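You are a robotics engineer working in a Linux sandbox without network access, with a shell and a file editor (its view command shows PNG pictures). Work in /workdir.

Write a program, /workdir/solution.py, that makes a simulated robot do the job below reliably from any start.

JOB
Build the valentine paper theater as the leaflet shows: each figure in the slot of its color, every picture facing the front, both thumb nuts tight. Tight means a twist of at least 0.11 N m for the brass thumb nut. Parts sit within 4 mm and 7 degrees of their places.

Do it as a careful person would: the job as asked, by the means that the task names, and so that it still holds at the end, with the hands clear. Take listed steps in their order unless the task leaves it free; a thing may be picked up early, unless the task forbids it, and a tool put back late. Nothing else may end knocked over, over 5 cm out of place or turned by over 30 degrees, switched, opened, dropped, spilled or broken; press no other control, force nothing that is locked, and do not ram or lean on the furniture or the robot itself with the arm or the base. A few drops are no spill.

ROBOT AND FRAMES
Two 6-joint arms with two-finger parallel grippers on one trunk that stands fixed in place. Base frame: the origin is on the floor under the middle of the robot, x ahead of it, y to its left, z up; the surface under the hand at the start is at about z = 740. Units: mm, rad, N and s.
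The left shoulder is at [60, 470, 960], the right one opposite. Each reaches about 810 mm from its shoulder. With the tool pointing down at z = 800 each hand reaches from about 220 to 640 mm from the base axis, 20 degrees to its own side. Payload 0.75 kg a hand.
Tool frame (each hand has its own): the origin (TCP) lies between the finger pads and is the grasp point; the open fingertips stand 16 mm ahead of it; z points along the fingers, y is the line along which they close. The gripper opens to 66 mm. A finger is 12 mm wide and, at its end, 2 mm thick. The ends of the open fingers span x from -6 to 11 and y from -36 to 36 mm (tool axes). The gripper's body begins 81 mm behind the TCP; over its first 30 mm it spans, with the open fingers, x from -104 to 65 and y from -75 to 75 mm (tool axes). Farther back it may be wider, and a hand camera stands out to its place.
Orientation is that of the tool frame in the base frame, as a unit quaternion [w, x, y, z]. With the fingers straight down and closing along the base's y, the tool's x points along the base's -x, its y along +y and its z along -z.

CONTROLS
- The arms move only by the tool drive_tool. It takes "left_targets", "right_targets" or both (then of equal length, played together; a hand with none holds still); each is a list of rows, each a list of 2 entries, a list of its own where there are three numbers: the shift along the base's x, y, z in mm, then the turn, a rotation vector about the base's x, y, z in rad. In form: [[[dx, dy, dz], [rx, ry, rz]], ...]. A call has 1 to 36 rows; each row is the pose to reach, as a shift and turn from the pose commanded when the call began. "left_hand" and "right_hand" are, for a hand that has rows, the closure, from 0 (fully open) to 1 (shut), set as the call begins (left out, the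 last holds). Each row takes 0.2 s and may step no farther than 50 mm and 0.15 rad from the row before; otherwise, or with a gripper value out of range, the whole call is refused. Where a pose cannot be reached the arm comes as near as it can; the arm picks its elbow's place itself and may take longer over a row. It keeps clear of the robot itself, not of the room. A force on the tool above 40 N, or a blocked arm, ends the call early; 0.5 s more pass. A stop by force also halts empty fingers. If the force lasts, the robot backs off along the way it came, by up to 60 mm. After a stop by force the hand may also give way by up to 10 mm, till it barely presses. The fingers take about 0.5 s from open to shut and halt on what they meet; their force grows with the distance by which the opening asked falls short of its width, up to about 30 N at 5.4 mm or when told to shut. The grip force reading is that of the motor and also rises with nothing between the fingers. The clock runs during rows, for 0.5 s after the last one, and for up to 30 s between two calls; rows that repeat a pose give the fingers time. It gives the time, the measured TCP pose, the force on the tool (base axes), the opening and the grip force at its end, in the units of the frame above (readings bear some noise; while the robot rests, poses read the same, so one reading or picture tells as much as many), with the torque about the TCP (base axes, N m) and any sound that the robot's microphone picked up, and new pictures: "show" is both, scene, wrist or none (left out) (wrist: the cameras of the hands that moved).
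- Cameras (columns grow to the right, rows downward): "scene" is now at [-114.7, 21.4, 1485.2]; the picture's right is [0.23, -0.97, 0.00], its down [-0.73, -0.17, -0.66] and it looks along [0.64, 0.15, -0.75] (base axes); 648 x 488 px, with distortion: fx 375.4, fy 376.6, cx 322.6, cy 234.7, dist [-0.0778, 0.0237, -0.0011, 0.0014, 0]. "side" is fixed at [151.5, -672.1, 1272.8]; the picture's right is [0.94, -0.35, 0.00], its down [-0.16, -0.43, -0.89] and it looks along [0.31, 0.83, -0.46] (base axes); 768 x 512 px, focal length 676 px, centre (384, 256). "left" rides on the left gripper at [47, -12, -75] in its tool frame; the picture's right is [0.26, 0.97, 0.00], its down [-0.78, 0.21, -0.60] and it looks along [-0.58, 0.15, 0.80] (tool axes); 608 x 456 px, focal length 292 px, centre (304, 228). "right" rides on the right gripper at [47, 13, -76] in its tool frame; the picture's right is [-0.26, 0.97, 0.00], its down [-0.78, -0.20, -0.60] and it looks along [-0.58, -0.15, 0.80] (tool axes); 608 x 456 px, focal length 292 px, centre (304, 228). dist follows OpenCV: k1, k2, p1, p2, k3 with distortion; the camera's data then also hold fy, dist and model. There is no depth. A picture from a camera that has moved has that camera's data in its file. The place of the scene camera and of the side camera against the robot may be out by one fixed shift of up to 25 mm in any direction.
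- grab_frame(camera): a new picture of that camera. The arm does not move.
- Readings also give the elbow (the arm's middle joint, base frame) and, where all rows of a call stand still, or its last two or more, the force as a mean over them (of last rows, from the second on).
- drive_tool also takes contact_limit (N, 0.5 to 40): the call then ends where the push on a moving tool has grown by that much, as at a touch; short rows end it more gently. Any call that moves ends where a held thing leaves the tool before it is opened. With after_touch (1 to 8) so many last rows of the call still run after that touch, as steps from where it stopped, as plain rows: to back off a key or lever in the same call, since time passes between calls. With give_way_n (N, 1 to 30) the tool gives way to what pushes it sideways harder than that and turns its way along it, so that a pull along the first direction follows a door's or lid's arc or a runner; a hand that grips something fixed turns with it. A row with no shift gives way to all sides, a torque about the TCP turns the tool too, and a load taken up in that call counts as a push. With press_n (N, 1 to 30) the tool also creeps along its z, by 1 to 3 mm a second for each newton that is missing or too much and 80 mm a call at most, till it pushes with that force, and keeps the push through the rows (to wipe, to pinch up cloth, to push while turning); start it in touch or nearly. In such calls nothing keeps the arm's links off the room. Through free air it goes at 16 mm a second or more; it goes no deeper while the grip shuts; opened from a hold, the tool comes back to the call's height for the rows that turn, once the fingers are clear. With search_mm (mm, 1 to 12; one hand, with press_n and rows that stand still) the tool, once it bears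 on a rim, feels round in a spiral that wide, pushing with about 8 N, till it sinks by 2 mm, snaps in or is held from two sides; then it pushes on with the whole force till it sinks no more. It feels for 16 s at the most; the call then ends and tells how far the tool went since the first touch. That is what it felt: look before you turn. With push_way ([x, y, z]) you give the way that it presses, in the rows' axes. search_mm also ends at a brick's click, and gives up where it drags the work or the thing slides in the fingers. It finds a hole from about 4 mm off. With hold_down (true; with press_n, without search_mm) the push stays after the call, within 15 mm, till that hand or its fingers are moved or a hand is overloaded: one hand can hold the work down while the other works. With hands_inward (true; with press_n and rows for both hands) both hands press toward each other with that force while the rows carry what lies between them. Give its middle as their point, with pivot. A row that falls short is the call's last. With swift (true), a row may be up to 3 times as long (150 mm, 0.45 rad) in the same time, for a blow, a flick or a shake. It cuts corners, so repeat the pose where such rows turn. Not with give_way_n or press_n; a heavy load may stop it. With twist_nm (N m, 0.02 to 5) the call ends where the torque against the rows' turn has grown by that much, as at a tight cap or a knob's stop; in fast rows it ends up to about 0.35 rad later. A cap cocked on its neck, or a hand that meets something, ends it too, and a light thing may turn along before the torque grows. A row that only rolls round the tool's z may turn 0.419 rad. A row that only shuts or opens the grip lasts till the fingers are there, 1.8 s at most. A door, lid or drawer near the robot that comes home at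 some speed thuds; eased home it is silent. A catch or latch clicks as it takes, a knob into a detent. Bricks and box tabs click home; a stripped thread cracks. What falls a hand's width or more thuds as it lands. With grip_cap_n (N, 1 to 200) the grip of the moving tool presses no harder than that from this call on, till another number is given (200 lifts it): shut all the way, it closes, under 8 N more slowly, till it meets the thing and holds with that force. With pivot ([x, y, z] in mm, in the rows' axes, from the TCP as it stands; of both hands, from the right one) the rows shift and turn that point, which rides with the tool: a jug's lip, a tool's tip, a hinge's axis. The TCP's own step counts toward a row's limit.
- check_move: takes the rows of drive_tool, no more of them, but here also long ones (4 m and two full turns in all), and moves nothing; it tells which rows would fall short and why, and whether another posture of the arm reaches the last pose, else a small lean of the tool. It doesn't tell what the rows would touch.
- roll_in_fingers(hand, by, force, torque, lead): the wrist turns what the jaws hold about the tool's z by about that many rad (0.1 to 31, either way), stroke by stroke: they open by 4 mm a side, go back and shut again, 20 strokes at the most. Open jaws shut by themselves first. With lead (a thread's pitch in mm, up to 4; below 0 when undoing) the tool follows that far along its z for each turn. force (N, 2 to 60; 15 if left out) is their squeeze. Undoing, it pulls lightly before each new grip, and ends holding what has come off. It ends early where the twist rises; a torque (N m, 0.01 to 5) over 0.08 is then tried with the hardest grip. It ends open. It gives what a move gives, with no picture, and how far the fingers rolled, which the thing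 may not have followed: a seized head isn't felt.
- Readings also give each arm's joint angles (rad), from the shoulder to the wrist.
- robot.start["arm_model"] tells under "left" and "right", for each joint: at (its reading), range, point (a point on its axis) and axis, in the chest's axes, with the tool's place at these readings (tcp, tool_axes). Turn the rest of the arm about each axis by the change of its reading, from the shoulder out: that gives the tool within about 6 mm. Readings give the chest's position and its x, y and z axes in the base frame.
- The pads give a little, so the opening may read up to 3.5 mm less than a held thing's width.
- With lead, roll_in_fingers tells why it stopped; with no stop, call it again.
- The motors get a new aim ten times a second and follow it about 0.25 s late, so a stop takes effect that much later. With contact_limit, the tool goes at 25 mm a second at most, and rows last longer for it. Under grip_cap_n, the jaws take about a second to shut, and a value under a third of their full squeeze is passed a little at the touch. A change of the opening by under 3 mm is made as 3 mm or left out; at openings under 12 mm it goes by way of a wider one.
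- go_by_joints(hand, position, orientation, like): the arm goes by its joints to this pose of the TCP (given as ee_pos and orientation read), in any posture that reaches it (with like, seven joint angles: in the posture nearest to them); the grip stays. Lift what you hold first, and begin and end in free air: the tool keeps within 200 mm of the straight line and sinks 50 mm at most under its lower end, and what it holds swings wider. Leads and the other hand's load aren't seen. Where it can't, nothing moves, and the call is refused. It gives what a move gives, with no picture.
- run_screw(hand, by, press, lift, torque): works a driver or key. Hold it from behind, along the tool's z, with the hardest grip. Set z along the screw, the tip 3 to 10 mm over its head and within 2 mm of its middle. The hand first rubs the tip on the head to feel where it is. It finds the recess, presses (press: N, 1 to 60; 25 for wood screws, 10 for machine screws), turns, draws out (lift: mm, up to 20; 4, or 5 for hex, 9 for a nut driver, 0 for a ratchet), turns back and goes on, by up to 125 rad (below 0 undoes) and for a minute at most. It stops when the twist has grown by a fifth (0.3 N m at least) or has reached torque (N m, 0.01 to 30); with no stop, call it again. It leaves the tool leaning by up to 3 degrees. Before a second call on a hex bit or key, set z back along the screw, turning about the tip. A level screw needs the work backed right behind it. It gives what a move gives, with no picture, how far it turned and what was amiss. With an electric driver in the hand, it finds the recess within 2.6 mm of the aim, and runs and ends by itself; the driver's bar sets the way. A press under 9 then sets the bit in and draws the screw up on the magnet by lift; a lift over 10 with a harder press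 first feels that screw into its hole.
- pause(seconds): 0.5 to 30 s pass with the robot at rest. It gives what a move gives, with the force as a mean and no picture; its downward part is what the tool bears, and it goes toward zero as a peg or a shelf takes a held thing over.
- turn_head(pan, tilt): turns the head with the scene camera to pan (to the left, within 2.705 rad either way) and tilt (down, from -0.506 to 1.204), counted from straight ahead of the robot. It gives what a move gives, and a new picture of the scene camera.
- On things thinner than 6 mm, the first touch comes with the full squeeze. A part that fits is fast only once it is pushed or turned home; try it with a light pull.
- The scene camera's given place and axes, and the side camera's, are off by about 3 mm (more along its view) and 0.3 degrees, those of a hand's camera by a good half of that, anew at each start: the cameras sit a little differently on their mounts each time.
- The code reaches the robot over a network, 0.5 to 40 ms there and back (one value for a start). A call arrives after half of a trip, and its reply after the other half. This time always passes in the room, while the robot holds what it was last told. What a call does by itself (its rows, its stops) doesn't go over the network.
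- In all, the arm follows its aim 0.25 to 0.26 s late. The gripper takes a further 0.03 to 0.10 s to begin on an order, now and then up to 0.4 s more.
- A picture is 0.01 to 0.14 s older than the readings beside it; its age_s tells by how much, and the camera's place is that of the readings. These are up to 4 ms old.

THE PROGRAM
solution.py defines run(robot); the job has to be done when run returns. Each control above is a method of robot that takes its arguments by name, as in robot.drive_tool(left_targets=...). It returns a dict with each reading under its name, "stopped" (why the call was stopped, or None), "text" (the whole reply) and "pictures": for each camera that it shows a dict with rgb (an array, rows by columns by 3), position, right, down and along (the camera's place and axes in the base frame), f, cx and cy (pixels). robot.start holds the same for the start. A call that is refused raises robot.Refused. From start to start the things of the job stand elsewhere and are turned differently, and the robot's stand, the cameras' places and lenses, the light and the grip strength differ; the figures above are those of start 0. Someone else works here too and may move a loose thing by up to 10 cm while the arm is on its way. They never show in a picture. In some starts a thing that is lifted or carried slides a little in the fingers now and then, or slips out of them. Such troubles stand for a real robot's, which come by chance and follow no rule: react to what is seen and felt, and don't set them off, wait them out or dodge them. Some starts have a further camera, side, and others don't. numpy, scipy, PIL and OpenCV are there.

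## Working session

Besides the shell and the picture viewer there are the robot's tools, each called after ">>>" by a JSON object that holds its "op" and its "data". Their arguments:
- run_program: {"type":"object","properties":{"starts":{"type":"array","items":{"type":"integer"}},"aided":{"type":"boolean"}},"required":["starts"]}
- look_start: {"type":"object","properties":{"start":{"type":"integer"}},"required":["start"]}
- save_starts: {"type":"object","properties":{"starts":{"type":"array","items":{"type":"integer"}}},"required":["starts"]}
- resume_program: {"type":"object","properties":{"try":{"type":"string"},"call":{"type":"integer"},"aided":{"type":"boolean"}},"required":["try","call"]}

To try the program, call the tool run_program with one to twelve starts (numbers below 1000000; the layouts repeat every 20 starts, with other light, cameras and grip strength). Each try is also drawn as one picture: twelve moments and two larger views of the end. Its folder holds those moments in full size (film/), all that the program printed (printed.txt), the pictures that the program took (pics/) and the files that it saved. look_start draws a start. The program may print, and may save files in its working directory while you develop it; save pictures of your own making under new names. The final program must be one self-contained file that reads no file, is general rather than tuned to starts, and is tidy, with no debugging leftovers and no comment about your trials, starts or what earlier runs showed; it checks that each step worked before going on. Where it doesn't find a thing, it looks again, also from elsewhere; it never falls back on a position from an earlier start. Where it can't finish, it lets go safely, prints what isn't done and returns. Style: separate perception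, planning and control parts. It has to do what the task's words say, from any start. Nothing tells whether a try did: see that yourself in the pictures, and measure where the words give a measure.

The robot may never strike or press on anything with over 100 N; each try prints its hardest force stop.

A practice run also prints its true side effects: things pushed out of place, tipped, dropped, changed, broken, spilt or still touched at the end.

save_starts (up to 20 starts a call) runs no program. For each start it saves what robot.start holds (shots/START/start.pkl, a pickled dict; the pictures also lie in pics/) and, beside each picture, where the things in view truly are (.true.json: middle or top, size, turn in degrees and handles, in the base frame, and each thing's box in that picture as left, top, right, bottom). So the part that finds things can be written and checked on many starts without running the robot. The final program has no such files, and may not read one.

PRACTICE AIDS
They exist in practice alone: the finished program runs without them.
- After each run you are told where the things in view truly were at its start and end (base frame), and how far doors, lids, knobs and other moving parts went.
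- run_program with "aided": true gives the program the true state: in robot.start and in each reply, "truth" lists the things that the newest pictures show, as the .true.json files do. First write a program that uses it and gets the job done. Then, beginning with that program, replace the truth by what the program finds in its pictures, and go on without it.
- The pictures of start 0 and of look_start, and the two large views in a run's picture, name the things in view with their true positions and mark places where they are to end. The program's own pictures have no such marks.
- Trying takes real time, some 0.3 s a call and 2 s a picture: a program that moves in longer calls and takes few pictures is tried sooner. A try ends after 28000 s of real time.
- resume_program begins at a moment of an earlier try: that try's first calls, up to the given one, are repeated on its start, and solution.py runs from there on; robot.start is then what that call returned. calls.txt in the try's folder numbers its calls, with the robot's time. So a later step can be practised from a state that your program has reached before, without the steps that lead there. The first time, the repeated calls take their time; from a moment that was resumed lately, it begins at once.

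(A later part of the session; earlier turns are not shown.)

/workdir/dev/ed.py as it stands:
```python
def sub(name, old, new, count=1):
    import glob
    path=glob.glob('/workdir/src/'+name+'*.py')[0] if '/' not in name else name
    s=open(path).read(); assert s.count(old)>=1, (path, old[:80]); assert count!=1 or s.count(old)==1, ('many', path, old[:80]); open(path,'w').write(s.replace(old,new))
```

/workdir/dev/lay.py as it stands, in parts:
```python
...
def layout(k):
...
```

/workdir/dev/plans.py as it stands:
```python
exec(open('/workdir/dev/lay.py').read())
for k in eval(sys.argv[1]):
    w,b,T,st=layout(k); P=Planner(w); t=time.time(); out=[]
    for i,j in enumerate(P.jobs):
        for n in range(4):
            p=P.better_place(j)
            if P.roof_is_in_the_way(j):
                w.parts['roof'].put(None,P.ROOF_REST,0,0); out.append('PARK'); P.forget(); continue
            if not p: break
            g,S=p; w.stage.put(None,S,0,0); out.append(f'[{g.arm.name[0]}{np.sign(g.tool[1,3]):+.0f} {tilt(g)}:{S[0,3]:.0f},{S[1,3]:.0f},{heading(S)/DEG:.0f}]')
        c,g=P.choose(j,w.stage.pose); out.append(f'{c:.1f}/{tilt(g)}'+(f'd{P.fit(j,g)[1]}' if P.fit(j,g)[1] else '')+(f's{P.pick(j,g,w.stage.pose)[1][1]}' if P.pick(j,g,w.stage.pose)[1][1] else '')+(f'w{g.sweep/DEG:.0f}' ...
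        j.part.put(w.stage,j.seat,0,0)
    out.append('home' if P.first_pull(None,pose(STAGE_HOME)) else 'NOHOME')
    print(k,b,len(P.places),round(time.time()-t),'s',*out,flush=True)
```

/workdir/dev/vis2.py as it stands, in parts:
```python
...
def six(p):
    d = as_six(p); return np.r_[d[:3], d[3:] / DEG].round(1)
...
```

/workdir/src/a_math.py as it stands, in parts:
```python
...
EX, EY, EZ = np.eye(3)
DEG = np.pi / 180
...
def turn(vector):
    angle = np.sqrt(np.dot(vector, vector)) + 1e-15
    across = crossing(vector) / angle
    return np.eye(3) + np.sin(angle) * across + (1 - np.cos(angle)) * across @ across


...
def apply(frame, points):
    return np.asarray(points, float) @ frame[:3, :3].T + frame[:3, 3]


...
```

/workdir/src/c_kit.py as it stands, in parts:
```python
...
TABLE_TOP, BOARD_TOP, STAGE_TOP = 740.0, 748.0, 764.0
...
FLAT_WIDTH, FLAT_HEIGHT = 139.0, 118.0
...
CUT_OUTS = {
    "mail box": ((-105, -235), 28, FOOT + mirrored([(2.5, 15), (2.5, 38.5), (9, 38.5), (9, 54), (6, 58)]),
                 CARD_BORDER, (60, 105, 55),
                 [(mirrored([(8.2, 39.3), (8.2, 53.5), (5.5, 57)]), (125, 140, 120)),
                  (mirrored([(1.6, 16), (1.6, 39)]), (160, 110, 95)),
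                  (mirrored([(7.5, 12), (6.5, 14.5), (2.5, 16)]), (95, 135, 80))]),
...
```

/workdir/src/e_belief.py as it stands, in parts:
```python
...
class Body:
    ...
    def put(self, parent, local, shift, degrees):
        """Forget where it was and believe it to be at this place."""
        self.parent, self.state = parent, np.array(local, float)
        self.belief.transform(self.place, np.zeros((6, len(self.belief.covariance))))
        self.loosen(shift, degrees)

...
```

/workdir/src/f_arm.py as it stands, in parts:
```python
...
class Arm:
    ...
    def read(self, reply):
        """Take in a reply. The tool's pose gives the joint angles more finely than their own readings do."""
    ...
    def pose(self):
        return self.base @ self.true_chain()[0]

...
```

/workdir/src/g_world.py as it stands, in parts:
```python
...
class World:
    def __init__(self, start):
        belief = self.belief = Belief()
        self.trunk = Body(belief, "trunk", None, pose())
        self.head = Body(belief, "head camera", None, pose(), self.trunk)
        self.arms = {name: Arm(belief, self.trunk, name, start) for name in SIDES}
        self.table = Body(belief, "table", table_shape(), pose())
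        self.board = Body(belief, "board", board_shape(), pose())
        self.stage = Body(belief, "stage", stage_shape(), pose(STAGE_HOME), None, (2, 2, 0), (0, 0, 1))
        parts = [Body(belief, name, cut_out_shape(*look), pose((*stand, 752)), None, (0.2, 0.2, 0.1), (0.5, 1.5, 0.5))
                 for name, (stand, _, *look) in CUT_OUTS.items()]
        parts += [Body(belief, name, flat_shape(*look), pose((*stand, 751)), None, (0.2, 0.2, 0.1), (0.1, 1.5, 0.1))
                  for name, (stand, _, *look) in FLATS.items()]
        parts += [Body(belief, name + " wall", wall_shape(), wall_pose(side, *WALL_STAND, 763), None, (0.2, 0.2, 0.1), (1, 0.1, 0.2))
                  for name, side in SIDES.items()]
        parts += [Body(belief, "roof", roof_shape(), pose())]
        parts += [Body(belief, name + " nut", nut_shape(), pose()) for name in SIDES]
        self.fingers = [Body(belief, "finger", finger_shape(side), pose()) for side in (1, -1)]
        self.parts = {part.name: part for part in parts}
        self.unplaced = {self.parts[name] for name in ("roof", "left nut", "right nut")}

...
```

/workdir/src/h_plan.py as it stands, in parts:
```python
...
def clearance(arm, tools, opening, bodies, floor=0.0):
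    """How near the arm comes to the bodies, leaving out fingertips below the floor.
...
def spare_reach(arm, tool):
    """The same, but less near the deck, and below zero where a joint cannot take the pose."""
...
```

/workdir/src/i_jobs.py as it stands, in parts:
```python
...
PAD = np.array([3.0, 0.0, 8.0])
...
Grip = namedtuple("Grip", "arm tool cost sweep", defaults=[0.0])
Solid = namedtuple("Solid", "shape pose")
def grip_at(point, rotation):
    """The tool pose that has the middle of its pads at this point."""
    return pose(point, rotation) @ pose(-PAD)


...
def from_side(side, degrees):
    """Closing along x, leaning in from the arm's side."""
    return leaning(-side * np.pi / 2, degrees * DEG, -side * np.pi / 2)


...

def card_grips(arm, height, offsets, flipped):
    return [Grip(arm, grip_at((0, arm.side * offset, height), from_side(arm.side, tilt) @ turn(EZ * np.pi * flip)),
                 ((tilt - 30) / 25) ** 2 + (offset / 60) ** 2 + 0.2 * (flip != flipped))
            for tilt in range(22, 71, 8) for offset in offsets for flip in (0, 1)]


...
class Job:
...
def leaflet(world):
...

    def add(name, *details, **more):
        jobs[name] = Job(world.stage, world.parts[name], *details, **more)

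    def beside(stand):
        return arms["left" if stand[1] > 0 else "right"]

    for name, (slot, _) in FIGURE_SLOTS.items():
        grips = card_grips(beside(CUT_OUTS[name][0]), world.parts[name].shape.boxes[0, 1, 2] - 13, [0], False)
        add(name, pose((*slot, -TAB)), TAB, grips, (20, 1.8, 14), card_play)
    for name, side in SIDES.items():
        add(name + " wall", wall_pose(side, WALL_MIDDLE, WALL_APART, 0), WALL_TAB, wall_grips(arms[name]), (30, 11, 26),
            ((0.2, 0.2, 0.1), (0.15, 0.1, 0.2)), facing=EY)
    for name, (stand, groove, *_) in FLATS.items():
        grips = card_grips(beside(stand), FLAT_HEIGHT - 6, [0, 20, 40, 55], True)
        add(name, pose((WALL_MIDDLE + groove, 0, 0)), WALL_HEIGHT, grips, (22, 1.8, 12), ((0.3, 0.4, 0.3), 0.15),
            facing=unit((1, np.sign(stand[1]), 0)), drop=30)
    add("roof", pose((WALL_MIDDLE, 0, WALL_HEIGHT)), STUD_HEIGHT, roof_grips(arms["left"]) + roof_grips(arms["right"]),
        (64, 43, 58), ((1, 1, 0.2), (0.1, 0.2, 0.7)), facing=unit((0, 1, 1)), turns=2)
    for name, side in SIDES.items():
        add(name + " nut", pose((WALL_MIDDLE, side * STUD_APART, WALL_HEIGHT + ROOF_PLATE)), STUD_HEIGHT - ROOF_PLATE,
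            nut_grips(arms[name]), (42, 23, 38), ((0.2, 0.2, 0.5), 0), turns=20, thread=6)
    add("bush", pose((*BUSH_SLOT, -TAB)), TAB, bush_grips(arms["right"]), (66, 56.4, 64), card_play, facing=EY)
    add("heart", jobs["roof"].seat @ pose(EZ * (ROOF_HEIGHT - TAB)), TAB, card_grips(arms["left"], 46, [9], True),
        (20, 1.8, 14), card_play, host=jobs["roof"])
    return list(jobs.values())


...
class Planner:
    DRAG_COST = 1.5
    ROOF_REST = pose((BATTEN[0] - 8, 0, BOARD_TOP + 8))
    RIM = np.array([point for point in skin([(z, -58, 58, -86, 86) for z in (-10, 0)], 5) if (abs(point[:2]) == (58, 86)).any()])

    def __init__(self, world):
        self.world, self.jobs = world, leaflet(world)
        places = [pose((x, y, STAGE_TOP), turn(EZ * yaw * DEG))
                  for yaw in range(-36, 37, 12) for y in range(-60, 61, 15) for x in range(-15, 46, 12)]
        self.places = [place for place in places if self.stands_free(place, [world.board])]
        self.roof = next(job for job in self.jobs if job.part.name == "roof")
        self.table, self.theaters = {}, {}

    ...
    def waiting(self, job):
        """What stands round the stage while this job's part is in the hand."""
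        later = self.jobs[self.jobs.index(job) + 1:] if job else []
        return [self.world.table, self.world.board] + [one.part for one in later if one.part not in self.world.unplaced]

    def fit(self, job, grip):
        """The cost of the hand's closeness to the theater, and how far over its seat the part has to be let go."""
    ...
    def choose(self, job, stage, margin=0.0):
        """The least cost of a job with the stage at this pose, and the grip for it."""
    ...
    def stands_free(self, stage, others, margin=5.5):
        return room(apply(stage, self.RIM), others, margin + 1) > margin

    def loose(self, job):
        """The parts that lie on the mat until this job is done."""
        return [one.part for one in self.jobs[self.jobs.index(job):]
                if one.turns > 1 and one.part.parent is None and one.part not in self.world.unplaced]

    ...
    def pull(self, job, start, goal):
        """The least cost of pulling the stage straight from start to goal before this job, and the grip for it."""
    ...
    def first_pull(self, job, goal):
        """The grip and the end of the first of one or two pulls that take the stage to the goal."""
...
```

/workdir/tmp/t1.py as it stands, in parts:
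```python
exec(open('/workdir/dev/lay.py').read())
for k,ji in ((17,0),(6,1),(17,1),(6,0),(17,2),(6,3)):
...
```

```bash
cd /workdir && cat src/a_math.py src/b_shape.py src/d_vision.py src/e_belief.py
```

```text
from collections import namedtuple

import cv2
import numpy as np
from scipy.spatial import cKDTree
from scipy.spatial.transform import Rotation


# ============================================================================
# Poses: 4 x 4 matrices, lengths in mm
# ============================================================================

EX, EY, EZ = np.eye(3)
DEG = np.pi / 180


def crossing(vector):
    x, y, z = vector
    return np.array([[0.0, -z, y], [z, 0.0, -x], [-y, x, 0.0]])


def turn(vector):
    angle = np.sqrt(np.dot(vector, vector)) + 1e-15
    across = crossing(vector) / angle
    return np.eye(3) + np.sin(angle) * across + (1 - np.cos(angle)) * across @ across


def turn_vector(matrix):
    return Rotation.from_matrix(matrix[:3, :3]).as_rotvec()


def pose(position=(0, 0, 0), rotation=None):
    result = np.eye(4)
    result[:3, 3] = position
    if rotation is not None:
        result[:3, :3] = rotation
    return result


def inverse(frame):
    return pose(-frame[:3, :3].T @ frame[:3, 3], frame[:3, :3].T)


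def apply(frame, points):
    return np.asarray(points, float) @ frame[:3, :3].T + frame[:3, 3]


def step(six):
    """The pose for a shift (first three) and a rotation vector (last three)."""
    return pose(six[:3], turn(six[3:]))


def as_six(frame):
    return np.r_[frame[:3, 3], turn_vector(frame)]


def adjoint(frame):
    """Takes a small step given in `frame` to the same motion given outside it."""
    rotation = frame[:3, :3]
    return np.block([[rotation, crossing(frame[:3, 3]) @ rotation], [np.zeros((3, 3)), rotation]])


def shifted(frame, shift):
    return pose(shift) @ frame


def turned(frame, vector, about=None):
    about = frame[:3, 3] if about is None else np.asarray(about, float)
    return pose(about, turn(vector)) @ pose(-about) @ frame


def between(start, end, part):
    return pose(start[:3, 3] + part * (end[:3, 3] - start[:3, 3]),
                turn(part * turn_vector(end @ inverse(start))) @ start[:3, :3])


def apart(one, other):
    """The distance and the angle between two poses."""
    return np.linalg.norm(one[:3, 3] - other[:3, 3]), np.linalg.norm(turn_vector(inverse(one) @ other))


def unit(vector):
    return np.asarray(vector, float) / (np.linalg.norm(vector, axis=-1, keepdims=True) + 1e-12)


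def heading(frame):
    return np.arctan2(frame[1, 0], frame[0, 0])


def wrapped(angle, period=2 * np.pi):
    return (angle + period / 2) % period - period / 2


# ============================================================================
# Shapes: flat coloured faces with sample points along their outlines
# ============================================================================

class Shape:
    SPACING = 1.5

    def __init__(self):
        self.faces = []
        self.samples = []
        self.boxes = []

    def face(self, corners, colour, layer=0, edges=True):
        """Add a face, its corners counter-clockwise from outside. Higher layers are painted on top."""
        corners = np.asarray(corners, float)
        following = np.roll(corners, -1, 0)
        normal = unit(np.cross(corners, following).sum(0))
        for k, (a, b) in enumerate(zip(corners, following)):
            length = np.linalg.norm(b - a)
            if length < 0.5 or not (edges[k] if isinstance(edges, list) else edges):
                continue
            count = max(1, int(length / self.SPACING))
            points = a + (np.arange(count)[:, None] + 0.5) / count * (b - a)
            rest = np.r_[np.cross(normal, (b - a) / length), (b - a) / length, len(self.faces)]
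            self.samples.append(np.c_[points, np.tile(rest, (count, 1))])
        self.faces.append((corners, normal, np.array(colour, float), layer))
        return self

    def prism(self, outline, axis, low, high, sides, low_colour=None, high_colour=None, smooth=False):
        """Add an outline, given in the two axes that follow `axis`, drawn out from low to high."""
        outline = counter_clockwise(outline)
        lower, upper = lift(outline, axis, low), lift(outline, axis, high)
        self.face(upper, sides if high_colour is None else high_colour)
        self.face(lower[::-1], sides if low_colour is None else low_colour)
        for k in range(len(outline)):
            n = (k + 1) % len(outline)
            self.face([lower[k], lower[n], upper[n], upper[k]], sides, edges=[True, not smooth] * 2)
        self.boxes.append((lower.min(0), upper.max(0)))
        return self

    def box(self, centre, size, low, high, sides, top=None):
        return self.prism(rectangle(centre, size), 2, low, high, sides, None, top)

    def paint(self, outline, level, colour, layer=1, axis=2, facing=1):
        return self.face(lift(counter_clockwise(outline)[::facing], axis, level), colour, layer)

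    def finish(self, sharp=None):
        """`sharp` tells which outline points are known well enough to be fitted."""
        self.samples = np.concatenate(self.samples + [np.zeros((0, 10))])
        if sharp is not None:
            self.samples = self.samples[sharp(self.samples[:, :3])]
        self.corners = np.concatenate([face[0] for face in self.faces])
        self.starts = np.cumsum([0] + [len(face[0]) for face in self.faces])
        self.normals = np.array([face[1] for face in self.faces])
        self.colours = np.array([face[2] for face in self.faces])
        self.boxes = np.array(self.boxes, float).reshape(-1, 2, 3)
        return self


def counter_clockwise(outline):
    outline = np.asarray(outline, float)
    following = np.roll(outline, -1, 0)
    return outline if (outline[:, 0] * following[:, 1] - outline[:, 1] * following[:, 0]).sum() > 0 else outline[::-1]


def lift(outline, axis, level):
    return np.roll(np.c_[outline, np.full(len(outline), float(level))], axis + 1, 1)


def rectangle(centre, size):
    return np.array(centre, float) + np.array([[-1, -1], [1, -1], [1, 1], [-1, 1]]) * np.array(size) / 2


def circle(centre, diameter, count=20):
    angles = np.arange(count) * 2 * np.pi / count
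    return np.array(centre, float) + diameter / 2 * np.c_[np.cos(angles), np.sin(angles)]


def arc(centre, radius, first, last):
    angles = np.linspace(first, last, 8)[:-1] * DEG
    return list(np.array(centre, float) + radius * np.c_[np.cos(angles), np.sin(angles)])


def mirrored(half):
    return list(half) + [(-y, z) for y, z in half[::-1] if y != 0]




# ============================================================================
# Perception: drawing the model into a camera and fitting it to the edges seen
# ============================================================================

OPPONENT = np.array([[0.25, 0.25, 0.25], [0.7, 0.0, -0.7], [-0.45, 0.9, -0.45]], np.float32)


def given_pose(picture):
    axes = np.array([picture["right"], picture["down"], picture["along"]], float).T
    return pose(picture["position"], turn(turn_vector(axes)))


class View:
    """A picture without lens distortion, and the pose believed for its camera."""

    def __init__(self, picture, camera):
        self.camera, self.pose = camera, camera.pose
        self.f, self.centre = float(picture["f"]), np.array([picture["cx"], picture["cy"]], float) - 0.5
        rgb = np.ascontiguousarray(picture["rgb"])
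        if picture.get("dist") is not None:
            lens = np.array([[self.f, 0, self.centre[0]], [0, picture.get("fy", self.f), self.centre[1]], [0, 0, 1]])
            plain = lens.copy()
            plain[1, 1] = self.f
            rgb = cv2.undistort(rgb, lens, np.array(picture["dist"], float), None, plain)
        self.rgb = rgb
        self.height, self.width = rgb.shape[:2]
        self.channels = cv2.GaussianBlur(rgb.astype(np.float32) @ OPPONENT.T, (0, 0), 0.6)
        self.robot = self.robot_mask()

    def robot_mask(self):
        """The large, nearly black areas: fingers and arms."""
        smooth = cv2.blur(self.rgb, (3, 3)).astype(np.float32)
        bright = smooth.max(2)
        limit = 0.4 * np.percentile(bright, 90)
        dark = (bright < limit) & (smooth[..., 0] - smooth[..., 2] < 0.2 * limit)
        dark = cv2.morphologyEx(dark.astype(np.uint8), cv2.MORPH_OPEN, np.ones((7, 7), np.uint8))
        return cv2.dilate(dark, np.ones((7, 7), np.uint8)) > 0

    def pixels(self, in_camera):
        return self.f * in_camera[..., :2] / np.maximum(in_camera[..., 2:], 1e-3) + self.centre

    def project(self, points):
        return self.pixels(apply(inverse(self.pose), points))

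    def on_level(self, pixels, height):
        rays = np.c_[(np.atleast_2d(pixels) - self.centre) / self.f, np.ones(len(np.atleast_2d(pixels)))]
        rays = rays @ self.pose[:3, :3].T
        return self.pose[:3, 3] + rays * ((height - self.pose[2, 3]) / rays[:, 2:])

    def inside(self, pixels, margin=2):
        return ((pixels >= margin) & (pixels < np.array([self.width, self.height]) - 1 - margin)).all(-1)


def look_up(image, pixels):
    index = np.rint(pixels).astype(int)
    return image[np.clip(index[..., 1], 0, image.shape[0] - 1), np.clip(index[..., 0], 0, image.shape[1] - 1)]


def interpolate(image, pixels):
    pixels = pixels.astype(np.float32)
    return cv2.remap(image, pixels[..., 0], pixels[..., 1], cv2.INTER_CUBIC, borderMode=cv2.BORDER_REPLICATE)


def clip_near(corners, near=8.0):
    kept = []
    for a, b in zip(corners, np.roll(corners, -1, 0)):
        if a[2] >= near:
            kept.append(a)
        if (a[2] >= near) != (b[2] >= near):
            kept.append(a + (b - a) * (near - a[2]) / (b[2] - a[2]))
    return np.array(kept)


class Drawing:
    """The bodies as a camera would see them: at each pixel the number of a face, and its colour."""

    def __init__(self, view, bodies):
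        size = np.array([view.width, view.height])
        self.nearness = np.zeros((view.height, view.width), np.float32)
        self.face = np.zeros((view.height, view.width), np.int32)
        self.first = {}
        colours = [np.array([[130.0, 118.0, 110.0]])]
        to_camera = inverse(view.pose)
        for body in bodies:
            shape, frame = body.shape, to_camera @ body.pose
            self.first[body] = first = sum(len(c) for c in colours)
            upward = shape.normals @ body.pose[2, :3]
            colours.append(shape.colours * (0.68 + 0.32 * upward[:, None]))
            corners, normals = apply(frame, shape.corners), shape.normals @ frame[:3, :3].T
            distance = (normals * corners[shape.starts[:-1]]).sum(1)
            for k in np.flatnonzero(distance < -1e-3):
                own = corners[shape.starts[k]:shape.starts[k + 1]]
                if own[:, 2].min() < 8:
                    own = clip_near(own)
                    if len(own) < 3:
                        continue
                outline = view.pixels(own)
                low = np.clip(np.floor(outline.min(0)), 0, size).astype(int)
                high = np.clip(np.ceil(outline.max(0)) + 1, 0, size).astype(int)
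                if (high <= low).any():
                    continue
                mask = np.zeros((high - low)[::-1], np.uint8)
                cv2.fillPoly(mask, [np.rint((outline - low) * 16).astype(np.int32)], 1, shift=4)
                plane = normals[k] / distance[k]
                across, down = ((np.arange(low[i], high[i], dtype=np.float32) - view.centre[i]) / view.f for i in (0, 1))
                near = np.minimum(plane[0] * across + (plane[1] * down + plane[2])[:, None], 1 / own[:, 2].min())
                near *= 1 + 0.002 * shape.faces[k][3]
                window = np.s_[low[1]:high[1], low[0]:high[0]]
                front = (mask > 0) & (near > self.nearness[window])
                self.nearness[window][front] = near[front]
                self.face[window][front] = first + k
        self.colours = np.concatenate(colours)

    def covered_by(self, body):
        return (self.face >= self.first[body]) & (self.face < self.first[body] + len(body.shape.faces))


class Edges:
    """The visible outline points of some bodies, each with the image edges found near it."""

    CANDIDATES = 4

    def __init__(self, view, drawing, bodies, spacing=3.0):
        self.view = view
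        found = [self.visible(drawing, body, spacing) for body in bodies]
        self.body = np.concatenate([np.full(len(f[0]), k) for k, f in enumerate(found)])
        self.index, self.point, self.pixel, self.normal, self.contrast = (np.concatenate(part) for part in zip(*found))
        self.offset, self.strength = np.zeros((2, len(self.pixel), self.CANDIDATES))

    def visible(self, drawing, body, spacing):
        view, samples = self.view, body.shape.samples
        frame = inverse(view.pose) @ body.pose
        points = apply(frame, samples[:, :3])
        pixel = view.pixels(points)
        index = np.flatnonzero((points[:, 2] > 15) & view.inside(pixel, 4))
        samples, points, pixel = samples[index], points[index], pixel[index]
        inward, tangent = (view.pixels(points + 0.1 * samples[:, k:k + 3] @ frame[:3, :3].T) - pixel for k in (3, 6))
        normal = unit(np.c_[-tangent[:, 1], tangent[:, 0]])
        normal *= -np.sign((normal * inward).sum(1, keepdims=True))
        inner, outer = pixel - 1.3 * normal, pixel + 1.6 * normal
        own, other = look_up(drawing.face, inner), look_up(drawing.face, outer)
        contrast = (drawing.colours[other] - drawing.colours[own]) @ OPPONENT.T
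        keep = ((own == drawing.first[body] + samples[:, 9]) & (np.linalg.norm(contrast, axis=1) > 14)
                & (look_up(drawing.nearness, outer) * points[:, 2] < 1.06) & ~look_up(view.robot, pixel))
        keep = np.flatnonzero(keep)
        cells = np.floor(pixel[keep] / spacing).astype(int) @ [1, 4096]
        keep = keep[np.unique(cells, return_index=True)[1]]
        return index[keep], apply(body.pose, samples[keep, :3]), pixel[keep], normal[keep], contrast[keep]

    def search(self, reach):
        """Along each normal, the strongest colour steps that go the way the model expects."""
        along = np.arange(-np.ceil(reach) - 2, reach + 2.6, 0.5)
        line = self.pixel[:, None] + along[None, :, None] * self.normal[:, None]
        sideways = np.c_[-self.normal[:, 1], self.normal[:, 0]][:, None]
        profile = sum(interpolate(self.view.channels, line + s * sideways) for s in (-1, 0, 1)) / 3
        slope = (profile[:, 2:] - profile[:, :-2])
        size = np.linalg.norm(self.contrast, axis=1)[:, None]
        response = np.einsum("nsc,nc->ns", slope, self.contrast) / size
        match = np.clip(response / (np.linalg.norm(slope, axis=2) + 1e-6), 0, 1)
        usable = self.view.inside(line[:, 1:-1]) & ~look_up(self.view.robot, line[:, 1:-1])
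        before, here, after = response[:, :-2], response[:, 1:-1], response[:, 2:]
        peak = (here > before) & (here >= after) & (here > 2.0) & usable[:, 1:-1]
        strength = np.where(peak, np.clip(here / (0.17 * size + 2), 0, 1) ** 2 * match[:, 1:-1] ** 3, 0)
        offset = along[2:-2] + 0.25 * (before - after) / np.minimum(before - 2 * here + after, -1e-6)
        best = np.argsort(-strength, 1)[:, :self.CANDIDATES]
        self.strength = np.take_along_axis(strength, best, 1)
        self.offset = np.where(self.strength > 0, np.take_along_axis(offset, best, 1), 0)

    def slopes(self):
        """For each point, the pixels that it moves along its normal for each unit of a small motion in the world."""
        points = apply(inverse(self.view.pose), self.point)
        depth = points[:, 2:]
        gradient = np.c_[self.normal, -(self.normal * points[:, :2]).sum(1, keepdims=True) / depth] * self.view.f / depth
        gradient = gradient @ self.view.pose[:3, :3].T
        return np.c_[gradient, np.cross(self.point, gradient)]

    def best_guess(self, slopes, reach, count=3000):
        """Of many random values of the unknowns, the one that brings the most points onto image edges."""
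        rng = np.random.default_rng(0)
        some = rng.permutation(len(slopes))[:300]
        _, size, ways = np.linalg.svd(slopes[some], full_matrices=False)
        ways = ways[size > 0.5 * np.sqrt(len(some))]
        effect = (slopes[some] @ ways.T).astype(np.float32)
        offset, strength = self.offset[some].astype(np.float32), self.strength[some].astype(np.float32)
        values = np.zeros(len(ways))
        for shrink in (1.1, 0.4, 0.15):
            width = max(1.5, reach * shrink / 6)
            trials = (values + shrink * rng.normal(size=(count, len(ways))) * (np.arange(count) > 0)[:, None]).astype(np.float32)
            moved = trials @ effect.T
            score = np.zeros_like(moved)
            for k in range(self.CANDIDATES):
                np.maximum(score, strength[:, k] / (1 + ((offset[:, k] - moved) / width) ** 2), out=score)
            values = trials[np.argmax(score.sum(1) - 0.3 * (trials ** 2).sum(1))]
        return values @ ways, width

    def solve(self, slopes, centre, reach, guess):
        """The likeliest unknowns (each a priori normal about `centre`), their information and each point's agreement."""
        values, width = self.best_guess(slopes, reach) if guess else (np.zeros(len(centre)), max(reach / 3, 0.8))
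        for width in np.r_[np.geomspace(width, 0.7, 6), 0.7, 0.7]:
            miss = self.offset - (slopes @ values)[:, None]
            share = self.strength * np.exp(-0.5 * (miss / width) ** 2)
            share /= share.sum(1, keepdims=True) + 0.08
            weight = share / (1.4 * width) ** 2
            information = slopes.T @ (slopes * weight.sum(1, keepdims=True)) + np.eye(len(values))
            values = values + np.linalg.solve(information, slopes.T @ (weight * miss).sum(1) + centre - values)
        return values, information, share.sum(1)


# ============================================================================
# Perception: one Kalman filter over the poses of all things and the arms' errors
# ============================================================================

class Belief:
    MODEL_ERROR = np.array([0.12, 0.12, 0.12, 0.0015, 0.0015, 0.0015])

    def __init__(self):
        self.members = []
        self.covariance = np.zeros((0, 0))

    def join(self, member, spread):
        size = len(self.covariance)
        self.members.append(member)
        self.covariance = np.pad(self.covariance, (0, len(spread)))
        self.covariance[size:, size:] = np.diag(np.square(spread))
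        return slice(size, size + len(spread))

    def transform(self, place, rows):
        """Replace the errors at `place` by these combinations of all errors."""
        self.covariance[place] = rows @ self.covariance
        self.covariance[:, place] = self.covariance @ rows.T

    def snapshot(self):
        return self.covariance.copy(), [member.state.copy() for member in self.members]

    def restore(self, snapshot):
        self.covariance = snapshot[0].copy()
        for member, state in zip(self.members, snapshot[1]):
            member.state = state.copy()

    def fit(self, view, bodies, drawn):
        """Correct the belief by the outlines of `bodies` in a picture that shows `drawn`.

        Returns for each body the number of its outline points in view and the part of them that agree.
        """
        variance, axes = np.linalg.eigh(self.covariance)
        root = axes[:, variance > 1e-12] * np.sqrt(variance[variance > 1e-12])
        count = root.shape[1]
        applied, reach, rounds = np.zeros(count), None, 0
        while reach is None or reach > 3 or rounds < 2:
            view.pose = view.camera.pose
            edges = Edges(view, Drawing(view, drawn), bodies)
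            if len(edges.pixel) < 8:
                return {body: (0, 0.0) for body in bodies}
            moves, camera = edges.slopes(), view.camera.motions()
            slopes = np.zeros((len(moves), count + 6 * len(bodies)))
            for k, body in enumerate(bodies):
                own = edges.body == k
                slopes[own, :count] = moves[own] @ ((body.motions() - camera) @ root)
                slopes[own, count + 6 * k:count + 6 * k + 6] = moves[own] @ adjoint(body.pose) * self.MODEL_ERROR
            if reach is None:
                reach = np.clip(3 * np.percentile(np.linalg.norm(slopes, axis=1), 90), 3, 70)
            else:
                reach = max(3, reach / 3.5)
            edges.search(reach)
            values, information, agrees = edges.solve(slopes, np.r_[-applied, np.zeros(6 * len(bodies))], reach,
                                                         guess=rounds == 0 and reach > 4)
            change = root @ values[:count]
            for member in self.members:
                member.correct(change[member.place])
            applied += values[:count]
            rounds += 1
        view.pose = view.camera.pose
        self.covariance = root @ np.linalg.inv(information)[:count, :count] @ root.T
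        self.last = edges, agrees, applied  # dev
        counts, sums = (np.bincount(edges.body, weights, len(bodies)) for weights in (None, agrees))
        return dict(zip(bodies, zip(counts, sums / np.maximum(counts, 1))))


def agreement(seen):
    """Of all the outline points that a fit reports, the part that agrees with the picture."""
    return sum(count * share for count, share in seen.values()) / (sum(count for count, _ in seen.values()) + 5)


def six_spreads(shift, degrees):
    return np.r_[np.broadcast_to(shift, 3), np.broadcast_to(degrees, 3) * DEG]


class Body:
    """A rigid thing whose pose is kept relative to what carries it."""

    def __init__(self, belief, name, shape, local, parent=None, shift=0.0, degrees=0.0):
        self.belief, self.name, self.shape, self.parent = belief, name, shape, parent
        self.state = np.array(local, float)
        self.place = belief.join(self, six_spreads(shift, degrees))

    @property
    def pose(self):
        return self.state if self.parent is None else self.parent.pose @ self.state

    def motions(self):
        """Its motion in the world for each unit of each error in the belief."""
        result = np.zeros((6, len(self.belief.covariance))) if self.parent is None else self.parent.motions()
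        result[:, self.place] += adjoint(self.pose)
        return result

    def correct(self, change):
        self.state = self.state @ step(change)

    def put(self, parent, local, shift, degrees):
        """Forget where it was and believe it to be at this place."""
        self.parent, self.state = parent, np.array(local, float)
        self.belief.transform(self.place, np.zeros((6, len(self.belief.covariance))))
        self.loosen(shift, degrees)

    def hand_to(self, parent):
        """From now on it moves with `parent`."""
        here, own = self.pose, self.motions()
        self.belief.transform(self.place, adjoint(inverse(here)) @ (own if parent is None else own - parent.motions()))
        self.parent, self.state = parent, here if parent is None else inverse(parent.pose) @ here

    def rename(self, like):
        """Take one of its turns that look the same for its pose."""
        self.belief.transform(self.place, adjoint(inverse(like)) @ np.eye(len(self.belief.covariance))[self.place])
        self.state = self.state @ like

    def rides_on(self, other):
        return self is other or isinstance(self.parent, Body) and self.parent.rides_on(other)

    def loosen(self, shift, degrees, frame=None):
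        """It may have moved by about this much along and about the axes of `frame`, or its own."""
        root = (np.eye(6) if frame is None else adjoint(inverse(self.pose) @ frame)) * six_spreads(shift, degrees)
        self.belief.covariance[self.place, self.place] += root @ root.T

    def spread(self, other=None):
        """How well its pose is known, against another body or the world."""
        rows = adjoint(inverse(self.pose)) @ (self.motions() - (0 if other is None else other.motions()))
        return np.sqrt(np.abs(np.diag(rows @ self.belief.covariance @ rows.T)))
```

```bash
cd /workdir && cat dev/lay.py dev/ed.py dev/moves.py; wc -l dev/fake.py; cat dev/vis2.py
```

```text
exec(open('/workdir/dev/vis2.py').read())
def layout(k):
    st=pickle.load(open(f'/workdir/shots/{k}/start.pkl','rb')); T=json.load(open(f'/workdir/shots/{k}/pics/000_scene.true.json'))['things']
    for c in('left','right','side'):
        f=f'/workdir/shots/{k}/pics/000_{c}.true.json'
        if os.path.exists(f): T+=[t for t in json.load(open(f))['things'] if not any(u['name']==t['name'] and u['centre']==t['centre'] for u in T)]
    b=[t for t in T if 'board' in t['name']][0]['centre']; w=World(st); w.trunk.put(None,pose((-b[0],-b[1],0)),0,0)
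    r=[t for t in T if 'roof' in t['name']][0]
    w.parts['roof'].put(None,pose((r['centre'][0]-b[0],r['centre'][1]-b[1],r['centre'][2]-10),turn(EZ*(r['yaw']+90)*DEG)),0,0)
    N=sorted([t for t in T if 'nut' in t['name']],key=lambda t:-t['centre'][1])
    for n,t in zip(SIDES,N): w.parts[n+' nut'].put(None,pose((t['centre'][0]-b[0],t['centre'][1]-b[1],748)),0,0)
    w.unplaced=set(); return w,b[:2],T,st
def tilt(g): return round(np.arccos(-g.tool[2,2])/DEG)
def sub(name, old, new, count=1):
    import glob
    path=glob.glob('/workdir/src/'+name+'*.py')[0] if '/' not in name else name
    s=open(path).read(); assert s.count(old)>=1, (path, old[:80]); assert count!=1 or s.count(old)==1, ('many', path, old[:80]); open(path,'w').write(s.replace(old,new))
"""python dev/moves.py RUN: when things truly moved while not being held"""
exec(open('/workdir/dev/vis2.py').read())
def things(r):
    t=r.get('truth') or []
    return t['things'] if isinstance(t,dict) else t
if __name__=='__main__':
  for run in sys.argv[2:]:
    L=load_log(run); last={}
    for k,(name,kw,r) in enumerate(L):
        for t in things(r):
            if sys.argv[1] not in t['name']: continue
            key=t['name']+(str(t['centre'][1]>L[0][2]['left_ee_pos'][1]-200) if 'nut' in t['name'] or 'wall' in t['name'] else '')
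            c=np.r_[t['centre'],t['yaw']]
            if key not in last or np.abs(c-last[key][1]).max()>2.5: print(run,k,name,key,c,t.get('size'),'prev seen',last.get(key,(None,))[0])
            last[key]=(k,c)
121 dev/fake.py
import sys,pickle,os,glob,time,json
sys.path.insert(0,'/workdir/dev')
from vis import *
exec(load_src())
np.set_printoptions(precision=2,suppress=True,linewidth=200)
QUIET=True
def say(*a):
    if not QUIET: print(*[round(float(x), 2) if isinstance(x, (float, np.floating)) else x for x in a])
def six(p):
    d = as_six(p); return np.r_[d[:3], d[3:] / DEG].round(1)
def keep(*a): pass
def folder(run): return run if run[0]=='/' else f'/workdir/runs/{run}' if os.path.isdir(f'/workdir/runs/{run}') else glob.glob(f'/workdir/runs/{run}*')[0]
def stream(path):
    out=[]; f=open(path,'rb')
    try:
        while 1: out.append(pickle.load(f))
    except (EOFError,pickle.UnpicklingError): return out
def load_log(run):
    d=folder(run); return stream(d+'/log.stream') if os.path.exists(d+'/log.stream') else pickle.load(open(d+'/log.pkl','rb'))
def pic(L,k):
    p=dict(list(L[k][2]['pictures'].values())[0]); p['rgb']=cv2.imdecode(p['rgb'],cv2.IMREAD_UNCHANGED); return p
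class Cam:
    def __init__(s,p): s.pose=p
class Run:
    def __init__(s,run,views=None):
        s.L=load_log(run); d=folder(run); s.K=dict(stream(views or d+'/views.stream')) if os.path.exists(d+'/views.stream') else pickle.load(open(d+'/views.pkl','rb'))
        st=dict(s.L[0][2]); s.w=World(st); s.B={b.name:b for b in s.w.belief.members if isinstance(b,Body)}
    def view(s,k): return View(pic(s.L,k),Cam(s.K[k]['pose']))
    def shown(s,k,scale=1,at=None,half=80,only=None,dots=True):
        """picture k with the believed outlines; at: body name or world point to crop round"""
        v=s.view(k); P=s.K[k]['bodies']; D=[]
        for n,p in P.items(): b=s.B[n]; b.parent=None; b.state=p; D.append(b)
        E=Edges(v,Drawing(v,D),[b for b in D[1:] if only is None or b.name in only]); E.search(3)
        ag=(E.strength*np.exp(-0.5*(E.offset/0.8)**2)).sum(1)*3
        if not dots: E.pixel=E.pixel[:0]
        crop=None
        if at is not None:
            c=v.project(P[at][:3,3] if isinstance(at,str) else np.array(at,float)); c=np.clip(c,half,np.array([v.width,v.height])-half).astype(int); crop=(c[0]-half,c[1]-half,c[0]+half,c[1]+half)
        return overlay(v,E,ag,scale,crop,flip='scene' not in s.L[k][2]['pictures'])
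```

```bash
cd /workdir && export OMP_NUM_THREADS=1 OPENBLAS_NUM_THREADS=1 && cp -r src bak/src_c7a && python3 - <<'E'
exec(open('dev/ed.py').read())
sub('i_','''def card_grips(arm, height, offsets, flipped):
    return [Grip(arm, grip_at((0, arm.side * offset, height), from_side(arm.side, tilt) @ turn(EZ * np.pi * flip)),
                 ((tilt - 30) / 25) ** 2 + (offset / 60) ** 2 + 0.2 * (flip != flipped))
            for tilt in range(22, 71, 8) for offset in offsets for flip in (0, 1)]
''','''def card_grips(arm, spots, flipped):
    """By its faces, at one of these spots: how far toward the arm, how high, and what that costs."""
    return [Grip(arm, grip_at((0, arm.side * offset, height), from_side(arm.side, tilt) @ turn(EZ * np.pi * flip)),
                 ((tilt - 30) / 25) ** 2 + cost + 0.2 * (flip != flipped))
            for tilt in (22, 30, 38, 42, 46, 54, 62, 70) for offset, height, cost in spots for flip in (0, 1)]
''')
sub('i_','''        grips = card_grips(beside(CUT_OUTS[name][0]), world.parts[name].shape.boxes[0, 1, 2] - 13, [0], False)
''','''        top = world.parts[name].shape.boxes[0, 1, 2]
        grips = card_grips(beside(CUT_OUTS[name][0]), [(0, top - 13, 0), (0, top - 5, 0.4)], False)
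''')
sub('i_','''card_grips(beside(stand), FLAT_HEIGHT - 6, [0, 20, 40, 55], True)''','''card_grips(beside(stand), [(offset, FLAT_HEIGHT - 6, (offset / 60) ** 2) for offset in (0, 20, 40, 55)], True)''')
sub('i_','''card_grips(arms["left"], 46, [9], True)''','''card_grips(arms["left"], [(9, 46, 0)], True)''')
sub('i_','''        places = [pose((x, y, STAGE_TOP), turn(EZ * yaw * DEG))
                  for yaw in range(-36, 37, 12) for y in range(-60, 61, 15) for x in range(-15, 46, 12)]
''','''        grid = [(x, y, yaw) for yaw in range(-36, 37, 12) for y in range(-60, 61, 15) for x in range(-15, 46, 12)]
        places = [pose((x, y, STAGE_TOP), turn(EZ * yaw * DEG)) for x, y, yaw in grid + self.NOOKS]
''')
sub('i_','''    DRAG_COST = 1.5
''','''    DRAG_COST = 1.5
    NOOKS = [(7, 65, 30), (7, -65, -30)]
''')
E
(python3 dev/plans.py "[6,17,5]" > tmp/p1.txt 2>&1 &) ; python3 dev/plans.py "[15,0,18,7]" > tmp/p2.txt 2>&1; sleep 20; cat tmp/p1.txt tmp/p2.txt
```

```text
6 [560.0, -27.0] 175 50 s PARK [l+1 40:-3,-30,-12] 0.8/30 - 0.8/38 [r-1 30:-3,30,12] 1.5/46 0.5/35 0.2/35 [l+1 50:7,-65,-30] 3.1/38s-12 [r-1 50:7,65,30] 1.1/46d10 [r-1 50:7,-65,-30] 0.7/30d5 [r-1 50:7,65,30] 3.8/46d10s12 1.9/50 2.3/16w36 [r-1 50:-3,-60,-36] 1.3/8w54 [r-1 50:7,65,30] 1.6/50 0.1/38 home
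17 [560.0, 23.0] 175 74 s PARK - [l+1 30:21,0,24] 1.4/42 [l+1 30:-3,-30,-12] 1.5/46 [l+1 30:-3,0,0] [r-1 30:-3,30,12] 0.6/38 0.2/35 0.8/45 [l+1 50:7,-65,-30] 4.0/42d5s-12 [r-1 50:7,65,30] 0.7/38d5 [r-1 50:7,-65,-30] 0.9/42d10 [l+1 50:-3,-15,-12] [r-1 50:-15,30,0] 3.5/42d10s12 0.8/40 2.1/16w36 [l-1 50:7,-65,-30] 2.2/16w36 [l+1 50:9,60,36] 1.6/50 0.0/30 home
15 [560.0, -27.0] 175 54 s PARK [l+1 40:-3,-30,-12] 0.8/30 - 0.8/38 [r-1 30:-3,30,12] 1.5/46 0.5/35 0.2/35 [l+1 50:7,-65,-30] 3.1/38s-12 [r-1 50:7,65,30] 1.1/46d10 [r-1 50:7,-65,-30] 0.7/30d5 [r-1 50:7,65,30] 3.8/46d10s12 1.9/50 2.3/16w36 [r-1 50:9,-60,-36] 1.6/16w54 [r-1 50:7,65,30] 1.6/50 0.1/38 home
0 [460.0, 73.0] 175 49 s PARK [l+1 30:-3,-30,-12] 0.7/38 0.0/30 0.6/38 0.2/30 0.0/25 0.0/25 1.2/38s-2 0.9/38d5 0.8/38d5 0.5/22s2 0.1/20 1.1/0w144 1.8/16w36 1.6/50 0.0/30 home
18 [410.0, -27.0] 175 36 s 0.0/30 0.4/30 0.4/30 0.4/38 0.0/25 0.0/25 0.4/38s-2 [r-1 50:-3,30,0] 0.5/30d5 0.5/30d5 0.5/22s2 0.2/20 0.8/0w144 0.7/0w144 1.8/45 0.0/30 home
7 [460.0, -27.0] 175 60 s 0.2/30 [r-1 30:9,30,-12] 1.2/30 0.4/30 0.5/38 0.0/25 0.0/25 0.6/38s-2 1.9/46d10 0.7/30d5 0.8/38d5s2 0.3/30 1.8/16w36 1.4/8w54 1.6/50 0.3/42 home
```

```bash
cd /workdir && export OMP_NUM_THREADS=1 OPENBLAS_NUM_THREADS=1 && cat > tmp/dbg.py <<'E'
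exec(open('/workdir/dev/lay.py').read())
k=int(sys.argv[1]); n=int(sys.argv[2])
w,b,T,st=layout(k); P=Planner(w)
w.parts['roof'].put(None,P.ROOF_REST,0,0)
for j in P.jobs[:n]: j.part.put(w.stage,j.seat,0,0)
if n: w.stage.put(None,pose((-3,-30,764),turn(EZ*-12*DEG)),0,0)
j=P.jobs[n]
print('nuts',[six(w.parts[x].pose)[:2] for x in('left nut','right nut')])
tab=np.array([P.choose(j,p,4)[0] for p in P.places]); 
free=np.array([P.stands_free(p,P.loose(j)) for p in P.places])
print('finite',np.isfinite(tab).sum(),'free',(np.isfinite(tab)&free).sum())
for i in np.argsort(tab)[:14]:
    if np.isfinite(tab[i]):
        g=P.choose(j,P.places[i],4)[1]
        fp=P.first_pull(j,P.places[i]) if free[i] else None
        print(six(P.places[i])[[0,1,5]],round(tab[i],2),free[i],tilt(g),None if fp is None else six(fp[1])[[0,1,5]], P.pull(j,w.stage.pose,P.places[i])[0])
E
(python3 tmp/dbg.py 6 1 > tmp/p1.txt 2>&1 &) ; python3 tmp/dbg.py 17 0 > tmp/p2.txt 2>&1; sleep 5; cat tmp/p1.txt tmp/p2.txt
```

```text
nuts [array([-130.,  135.]), array([-145., -179.])]
finite 2 free 0
[  9. -15.  36.] 2.08 False 46 None inf
[ -3. -30.  36.] 2.1 False 46 None inf
nuts [array([-150.,  125.]), array([-130., -135.])]
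finite 6 free 2
[ -3. -60. -36.] 1.12 False 38 None inf
[ -3. -45. -24.] 1.44 False 38 None inf
[  9. -60. -36.] 1.7 False 38 None inf
[  9. -45. -36.] 1.83 False 42 None inf
[  9. -45. -24.] 1.92 True 42 None inf
[  7. -65. -30.] 1.94 True 38 None inf
```

```bash
cd /workdir && export OMP_NUM_THREADS=1 OPENBLAS_NUM_THREADS=1 && cat > tmp/dbg2.py <<'E'
exec(open('/workdir/dev/lay.py').read())
w,b,T,st=layout(17); P=Planner(w)
w.parts['roof'].put(None,P.ROOF_REST,0,0)
j=P.jobs[0]; start=w.stage.pose
for goal in (pose((9,-45,764),turn(EZ*-24*DEG)),pose((7,-65,764),turn(EZ*-30*DEG))):
    t=time.time(); res=[]
    for via in P.places:
        b2=P.pull(j,via,goal)[0]
        if np.isfinite(b2): res.append((round(P.pull(j,start,via)[0],1),round(b2,1),tuple(six(via)[[0,1,5]])))
    print(time.time()-t,len(res),*sorted(res,key=lambda r:r[0]+r[1])[:8],sep='\n')
E
python3 tmp/dbg2.py; python3 - <<'E'
exec(open('/workdir/dev/vis2.py').read())
a=[cv2.imread(f'/workdir/shots/{k}/pics/000_scene.png') for k in (17,18)]
cv2.imwrite('/workdir/tmp/a.png',np.hstack(a))
E
```

```text
1.1494626998901367
0
0.7181198596954346
0
```

View /workdir/tmp/a.png

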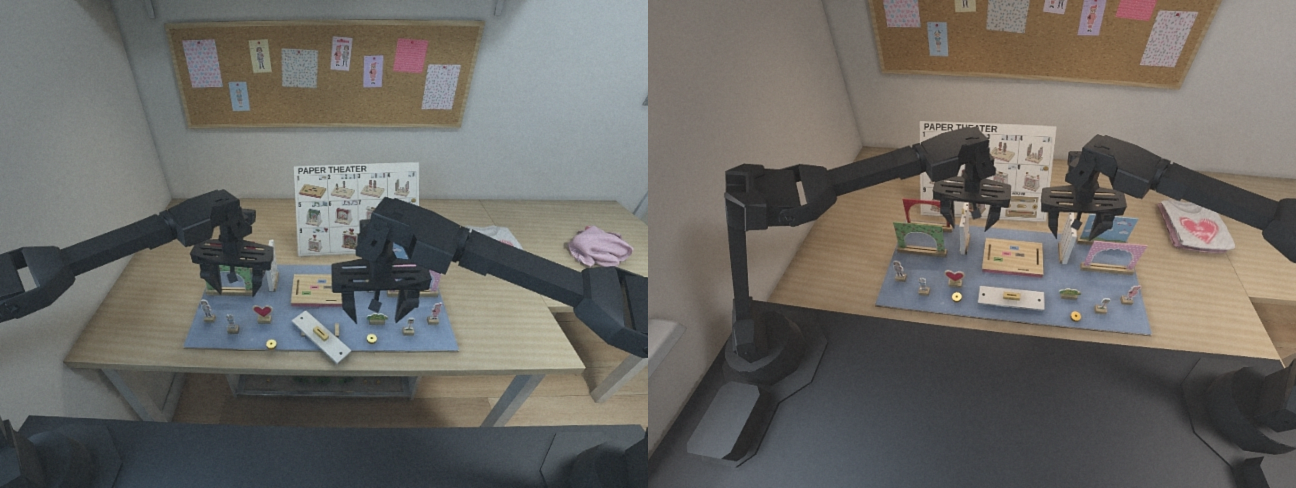

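```bash
cd /workdir && export OMP_NUM_THREADS=1 OPENBLAS_NUM_THREADS=1 && cat > tmp/dbg.py <<'E'
exec(open('/workdir/dev/lay.py').read())
k=int(sys.argv[1]); n=int(sys.argv[2])
w,b,T,st=layout(k); P=Planner(w)
w.parts['roof'].put(None,pose((-150,0,748)),0,0)
for j in P.jobs[:n]: j.part.put(w.stage,j.seat,0,0)
j=P.jobs[n]
grid=[(x,y,yaw) for yaw in range(-60,61,6) for y in range(-66,67,6) for x in range(-18,30,6)]
places=[pose((x,y,STAGE_TOP),turn(EZ*yaw*DEG)) for x,y,yaw in grid]
around=P.waiting(j)[1:]
places=[p for p in places if P.stands_free(p,around)]
res=[(P.choose(j,p,4),p) for p in places]
res=sorted([r for r in res if np.isfinite(r[0][0])],key=lambda r:r[0][0])
print(len(places),len(res))
for (c,g),p in res[:16]:
    tool=p@j.seat@g.tool
    print(six(p)[[0,1,5]],round(c,2),tilt(g),'h',round(apply(g.tool,PAD)[2],1),'flip',g.tool[2,0]>0,'spare',round(spare_reach(g.arm,tool),1),'fit',round(P.fit(j,g)[0],2),'wait',round(clearance(g.arm,[tool],14,P.waiting(j)),1),'roofold',P.stands_free(p,[Solid(w.parts['roof'].shape,P.ROOF_REST)]))
E
(python3 tmp/dbg.py 6 1 > tmp/p1.txt 2>&1 &) ; python3 tmp/dbg.py 17 0 > tmp/p2.txt 2>&1; sleep 15; cat tmp/p1.txt tmp/p2.txt
```

```text
1232 97
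[ 6.  6. 60.] 0.95 38 h 54.0 flip False spare 19.4 fit 0.0 wait 14.5 roofold False
[12. 12. 60.] 1.02 38 h 54.0 flip False spare 19.2 fit 0.0 wait 11.8 roofold False
[ 6.  0. 60.] 1.09 38 h 54.0 flip False spare 15.2 fit 0.0 wait 14.5 roofold False
[ 0. -6. 60.] 1.09 38 h 54.0 flip False spare 15.1 fit 0.0 wait 14.5 roofold False
[12.  6. 60.] 1.09 38 h 54.0 flip False spare 15.1 fit 0.0 wait 14.5 roofold False
[ 0. -6. 54.] 1.09 38 h 54.0 flip False spare 15.0 fit 0.0 wait 14.5 roofold False
[ 6.  0. 54.] 1.1 38 h 54.0 flip False spare 14.8 fit 0.0 wait 14.5 roofold False
[12.  6. 54.] 1.23 38 h 54.0 flip False spare 14.5 fit 0.0 wait 10.5 roofold False
[ 6. -6. 60.] 1.23 38 h 54.0 flip False spare 10.9 fit 0.0 wait 14.5 roofold False
[12.  0. 60.] 1.23 38 h 54.0 flip False spare 10.9 fit 0.0 wait 14.5 roofold False
[  0. -12.  60.] 1.23 38 h 54.0 flip False spare 10.8 fit 0.0 wait 14.5 roofold False
[18.  6. 60.] 1.23 38 h 54.0 flip False spare 10.7 fit 0.0 wait 14.0 roofold False
[  0. -12.  54.] 1.23 38 h 54.0 flip False spare 10.7 fit 0.0 wait 14.5 roofold False
[ 6. -6. 54.] 1.24 38 h 54.0 flip False spare 10.6 fit 0.0 wait 14.5 roofold False
[12.  0. 54.] 1.24 38 h 54.0 flip False spare 10.4 fit 0.0 wait 14.5 roofold False
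[ -6. -18.  48.] 1.29 38 h 54.0 flip False spare 9.1 fit 0.0 wait 14.5 roofold False
1232 49
[ -6. -54. -30.] 1.13 38 h 53.0 flip False spare 21.6 fit 0.0 wait 14.5 roofold False
[  0. -60. -42.] 1.15 38 h 53.0 flip False spare 20.7 fit 0.0 wait 14.5 roofold False
[ -6. -54. -24.] 1.17 38 h 53.0 flip False spare 20.2 fit 0.0 wait 14.5 roofold False
[-12. -48. -18.] 1.23 38 h 53.0 flip False spare 18.6 fit 0.0 wait 14.5 roofold False
[  0. -54. -36.] 1.27 38 h 53.0 flip False spare 17.4 fit 0.0 wait 14.5 roofold False
[  0. -60. -36.] 1.27 38 h 53.0 flip False spare 21.3 fit 0.0 wait 10.1 roofold False
[  0. -54. -30.] 1.28 38 h 53.0 flip False spare 17.0 fit 0.0 wait 14.5 roofold False
[ -6. -48. -24.] 1.3 38 h 53.0 flip False spare 16.3 fit 0.0 wait 14.5 roofold False
[  0. -60. -30.] 1.32 38 h 53.0 flip False spare 20.9 fit 0.0 wait 9.5 roofold False
[  6. -66. -54.] 1.32 38 h 53.0 flip False spare 16.0 fit 0.0 wait 13.6 roofold False
[  6. -66. -48.] 1.35 38 h 53.0 flip False spare 18.6 fit 0.0 wait 10.4 roofold False
[  6. -60. -48.] 1.36 38 h 53.0 flip False spare 14.6 fit 0.0 wait 14.5 roofold False
[  0. -48. -36.] 1.4 38 h 53.0 flip False spare 13.4 fit 0.0 wait 14.5 roofold False
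[  0. -48. -30.] 1.41 38 h 53.0 flip False spare 13.1 fit 0.0 wait 14.5 roofold False
[ -6. -42. -24.] 1.43 38 h 53.0 flip False spare 12.4 fit 0.0 wait 14.5 roofold False
[  6. -54. -36.] 1.43 38 h 53.0 flip False spare 12.9 fit 0.0 wait 13.3 roofold False
```

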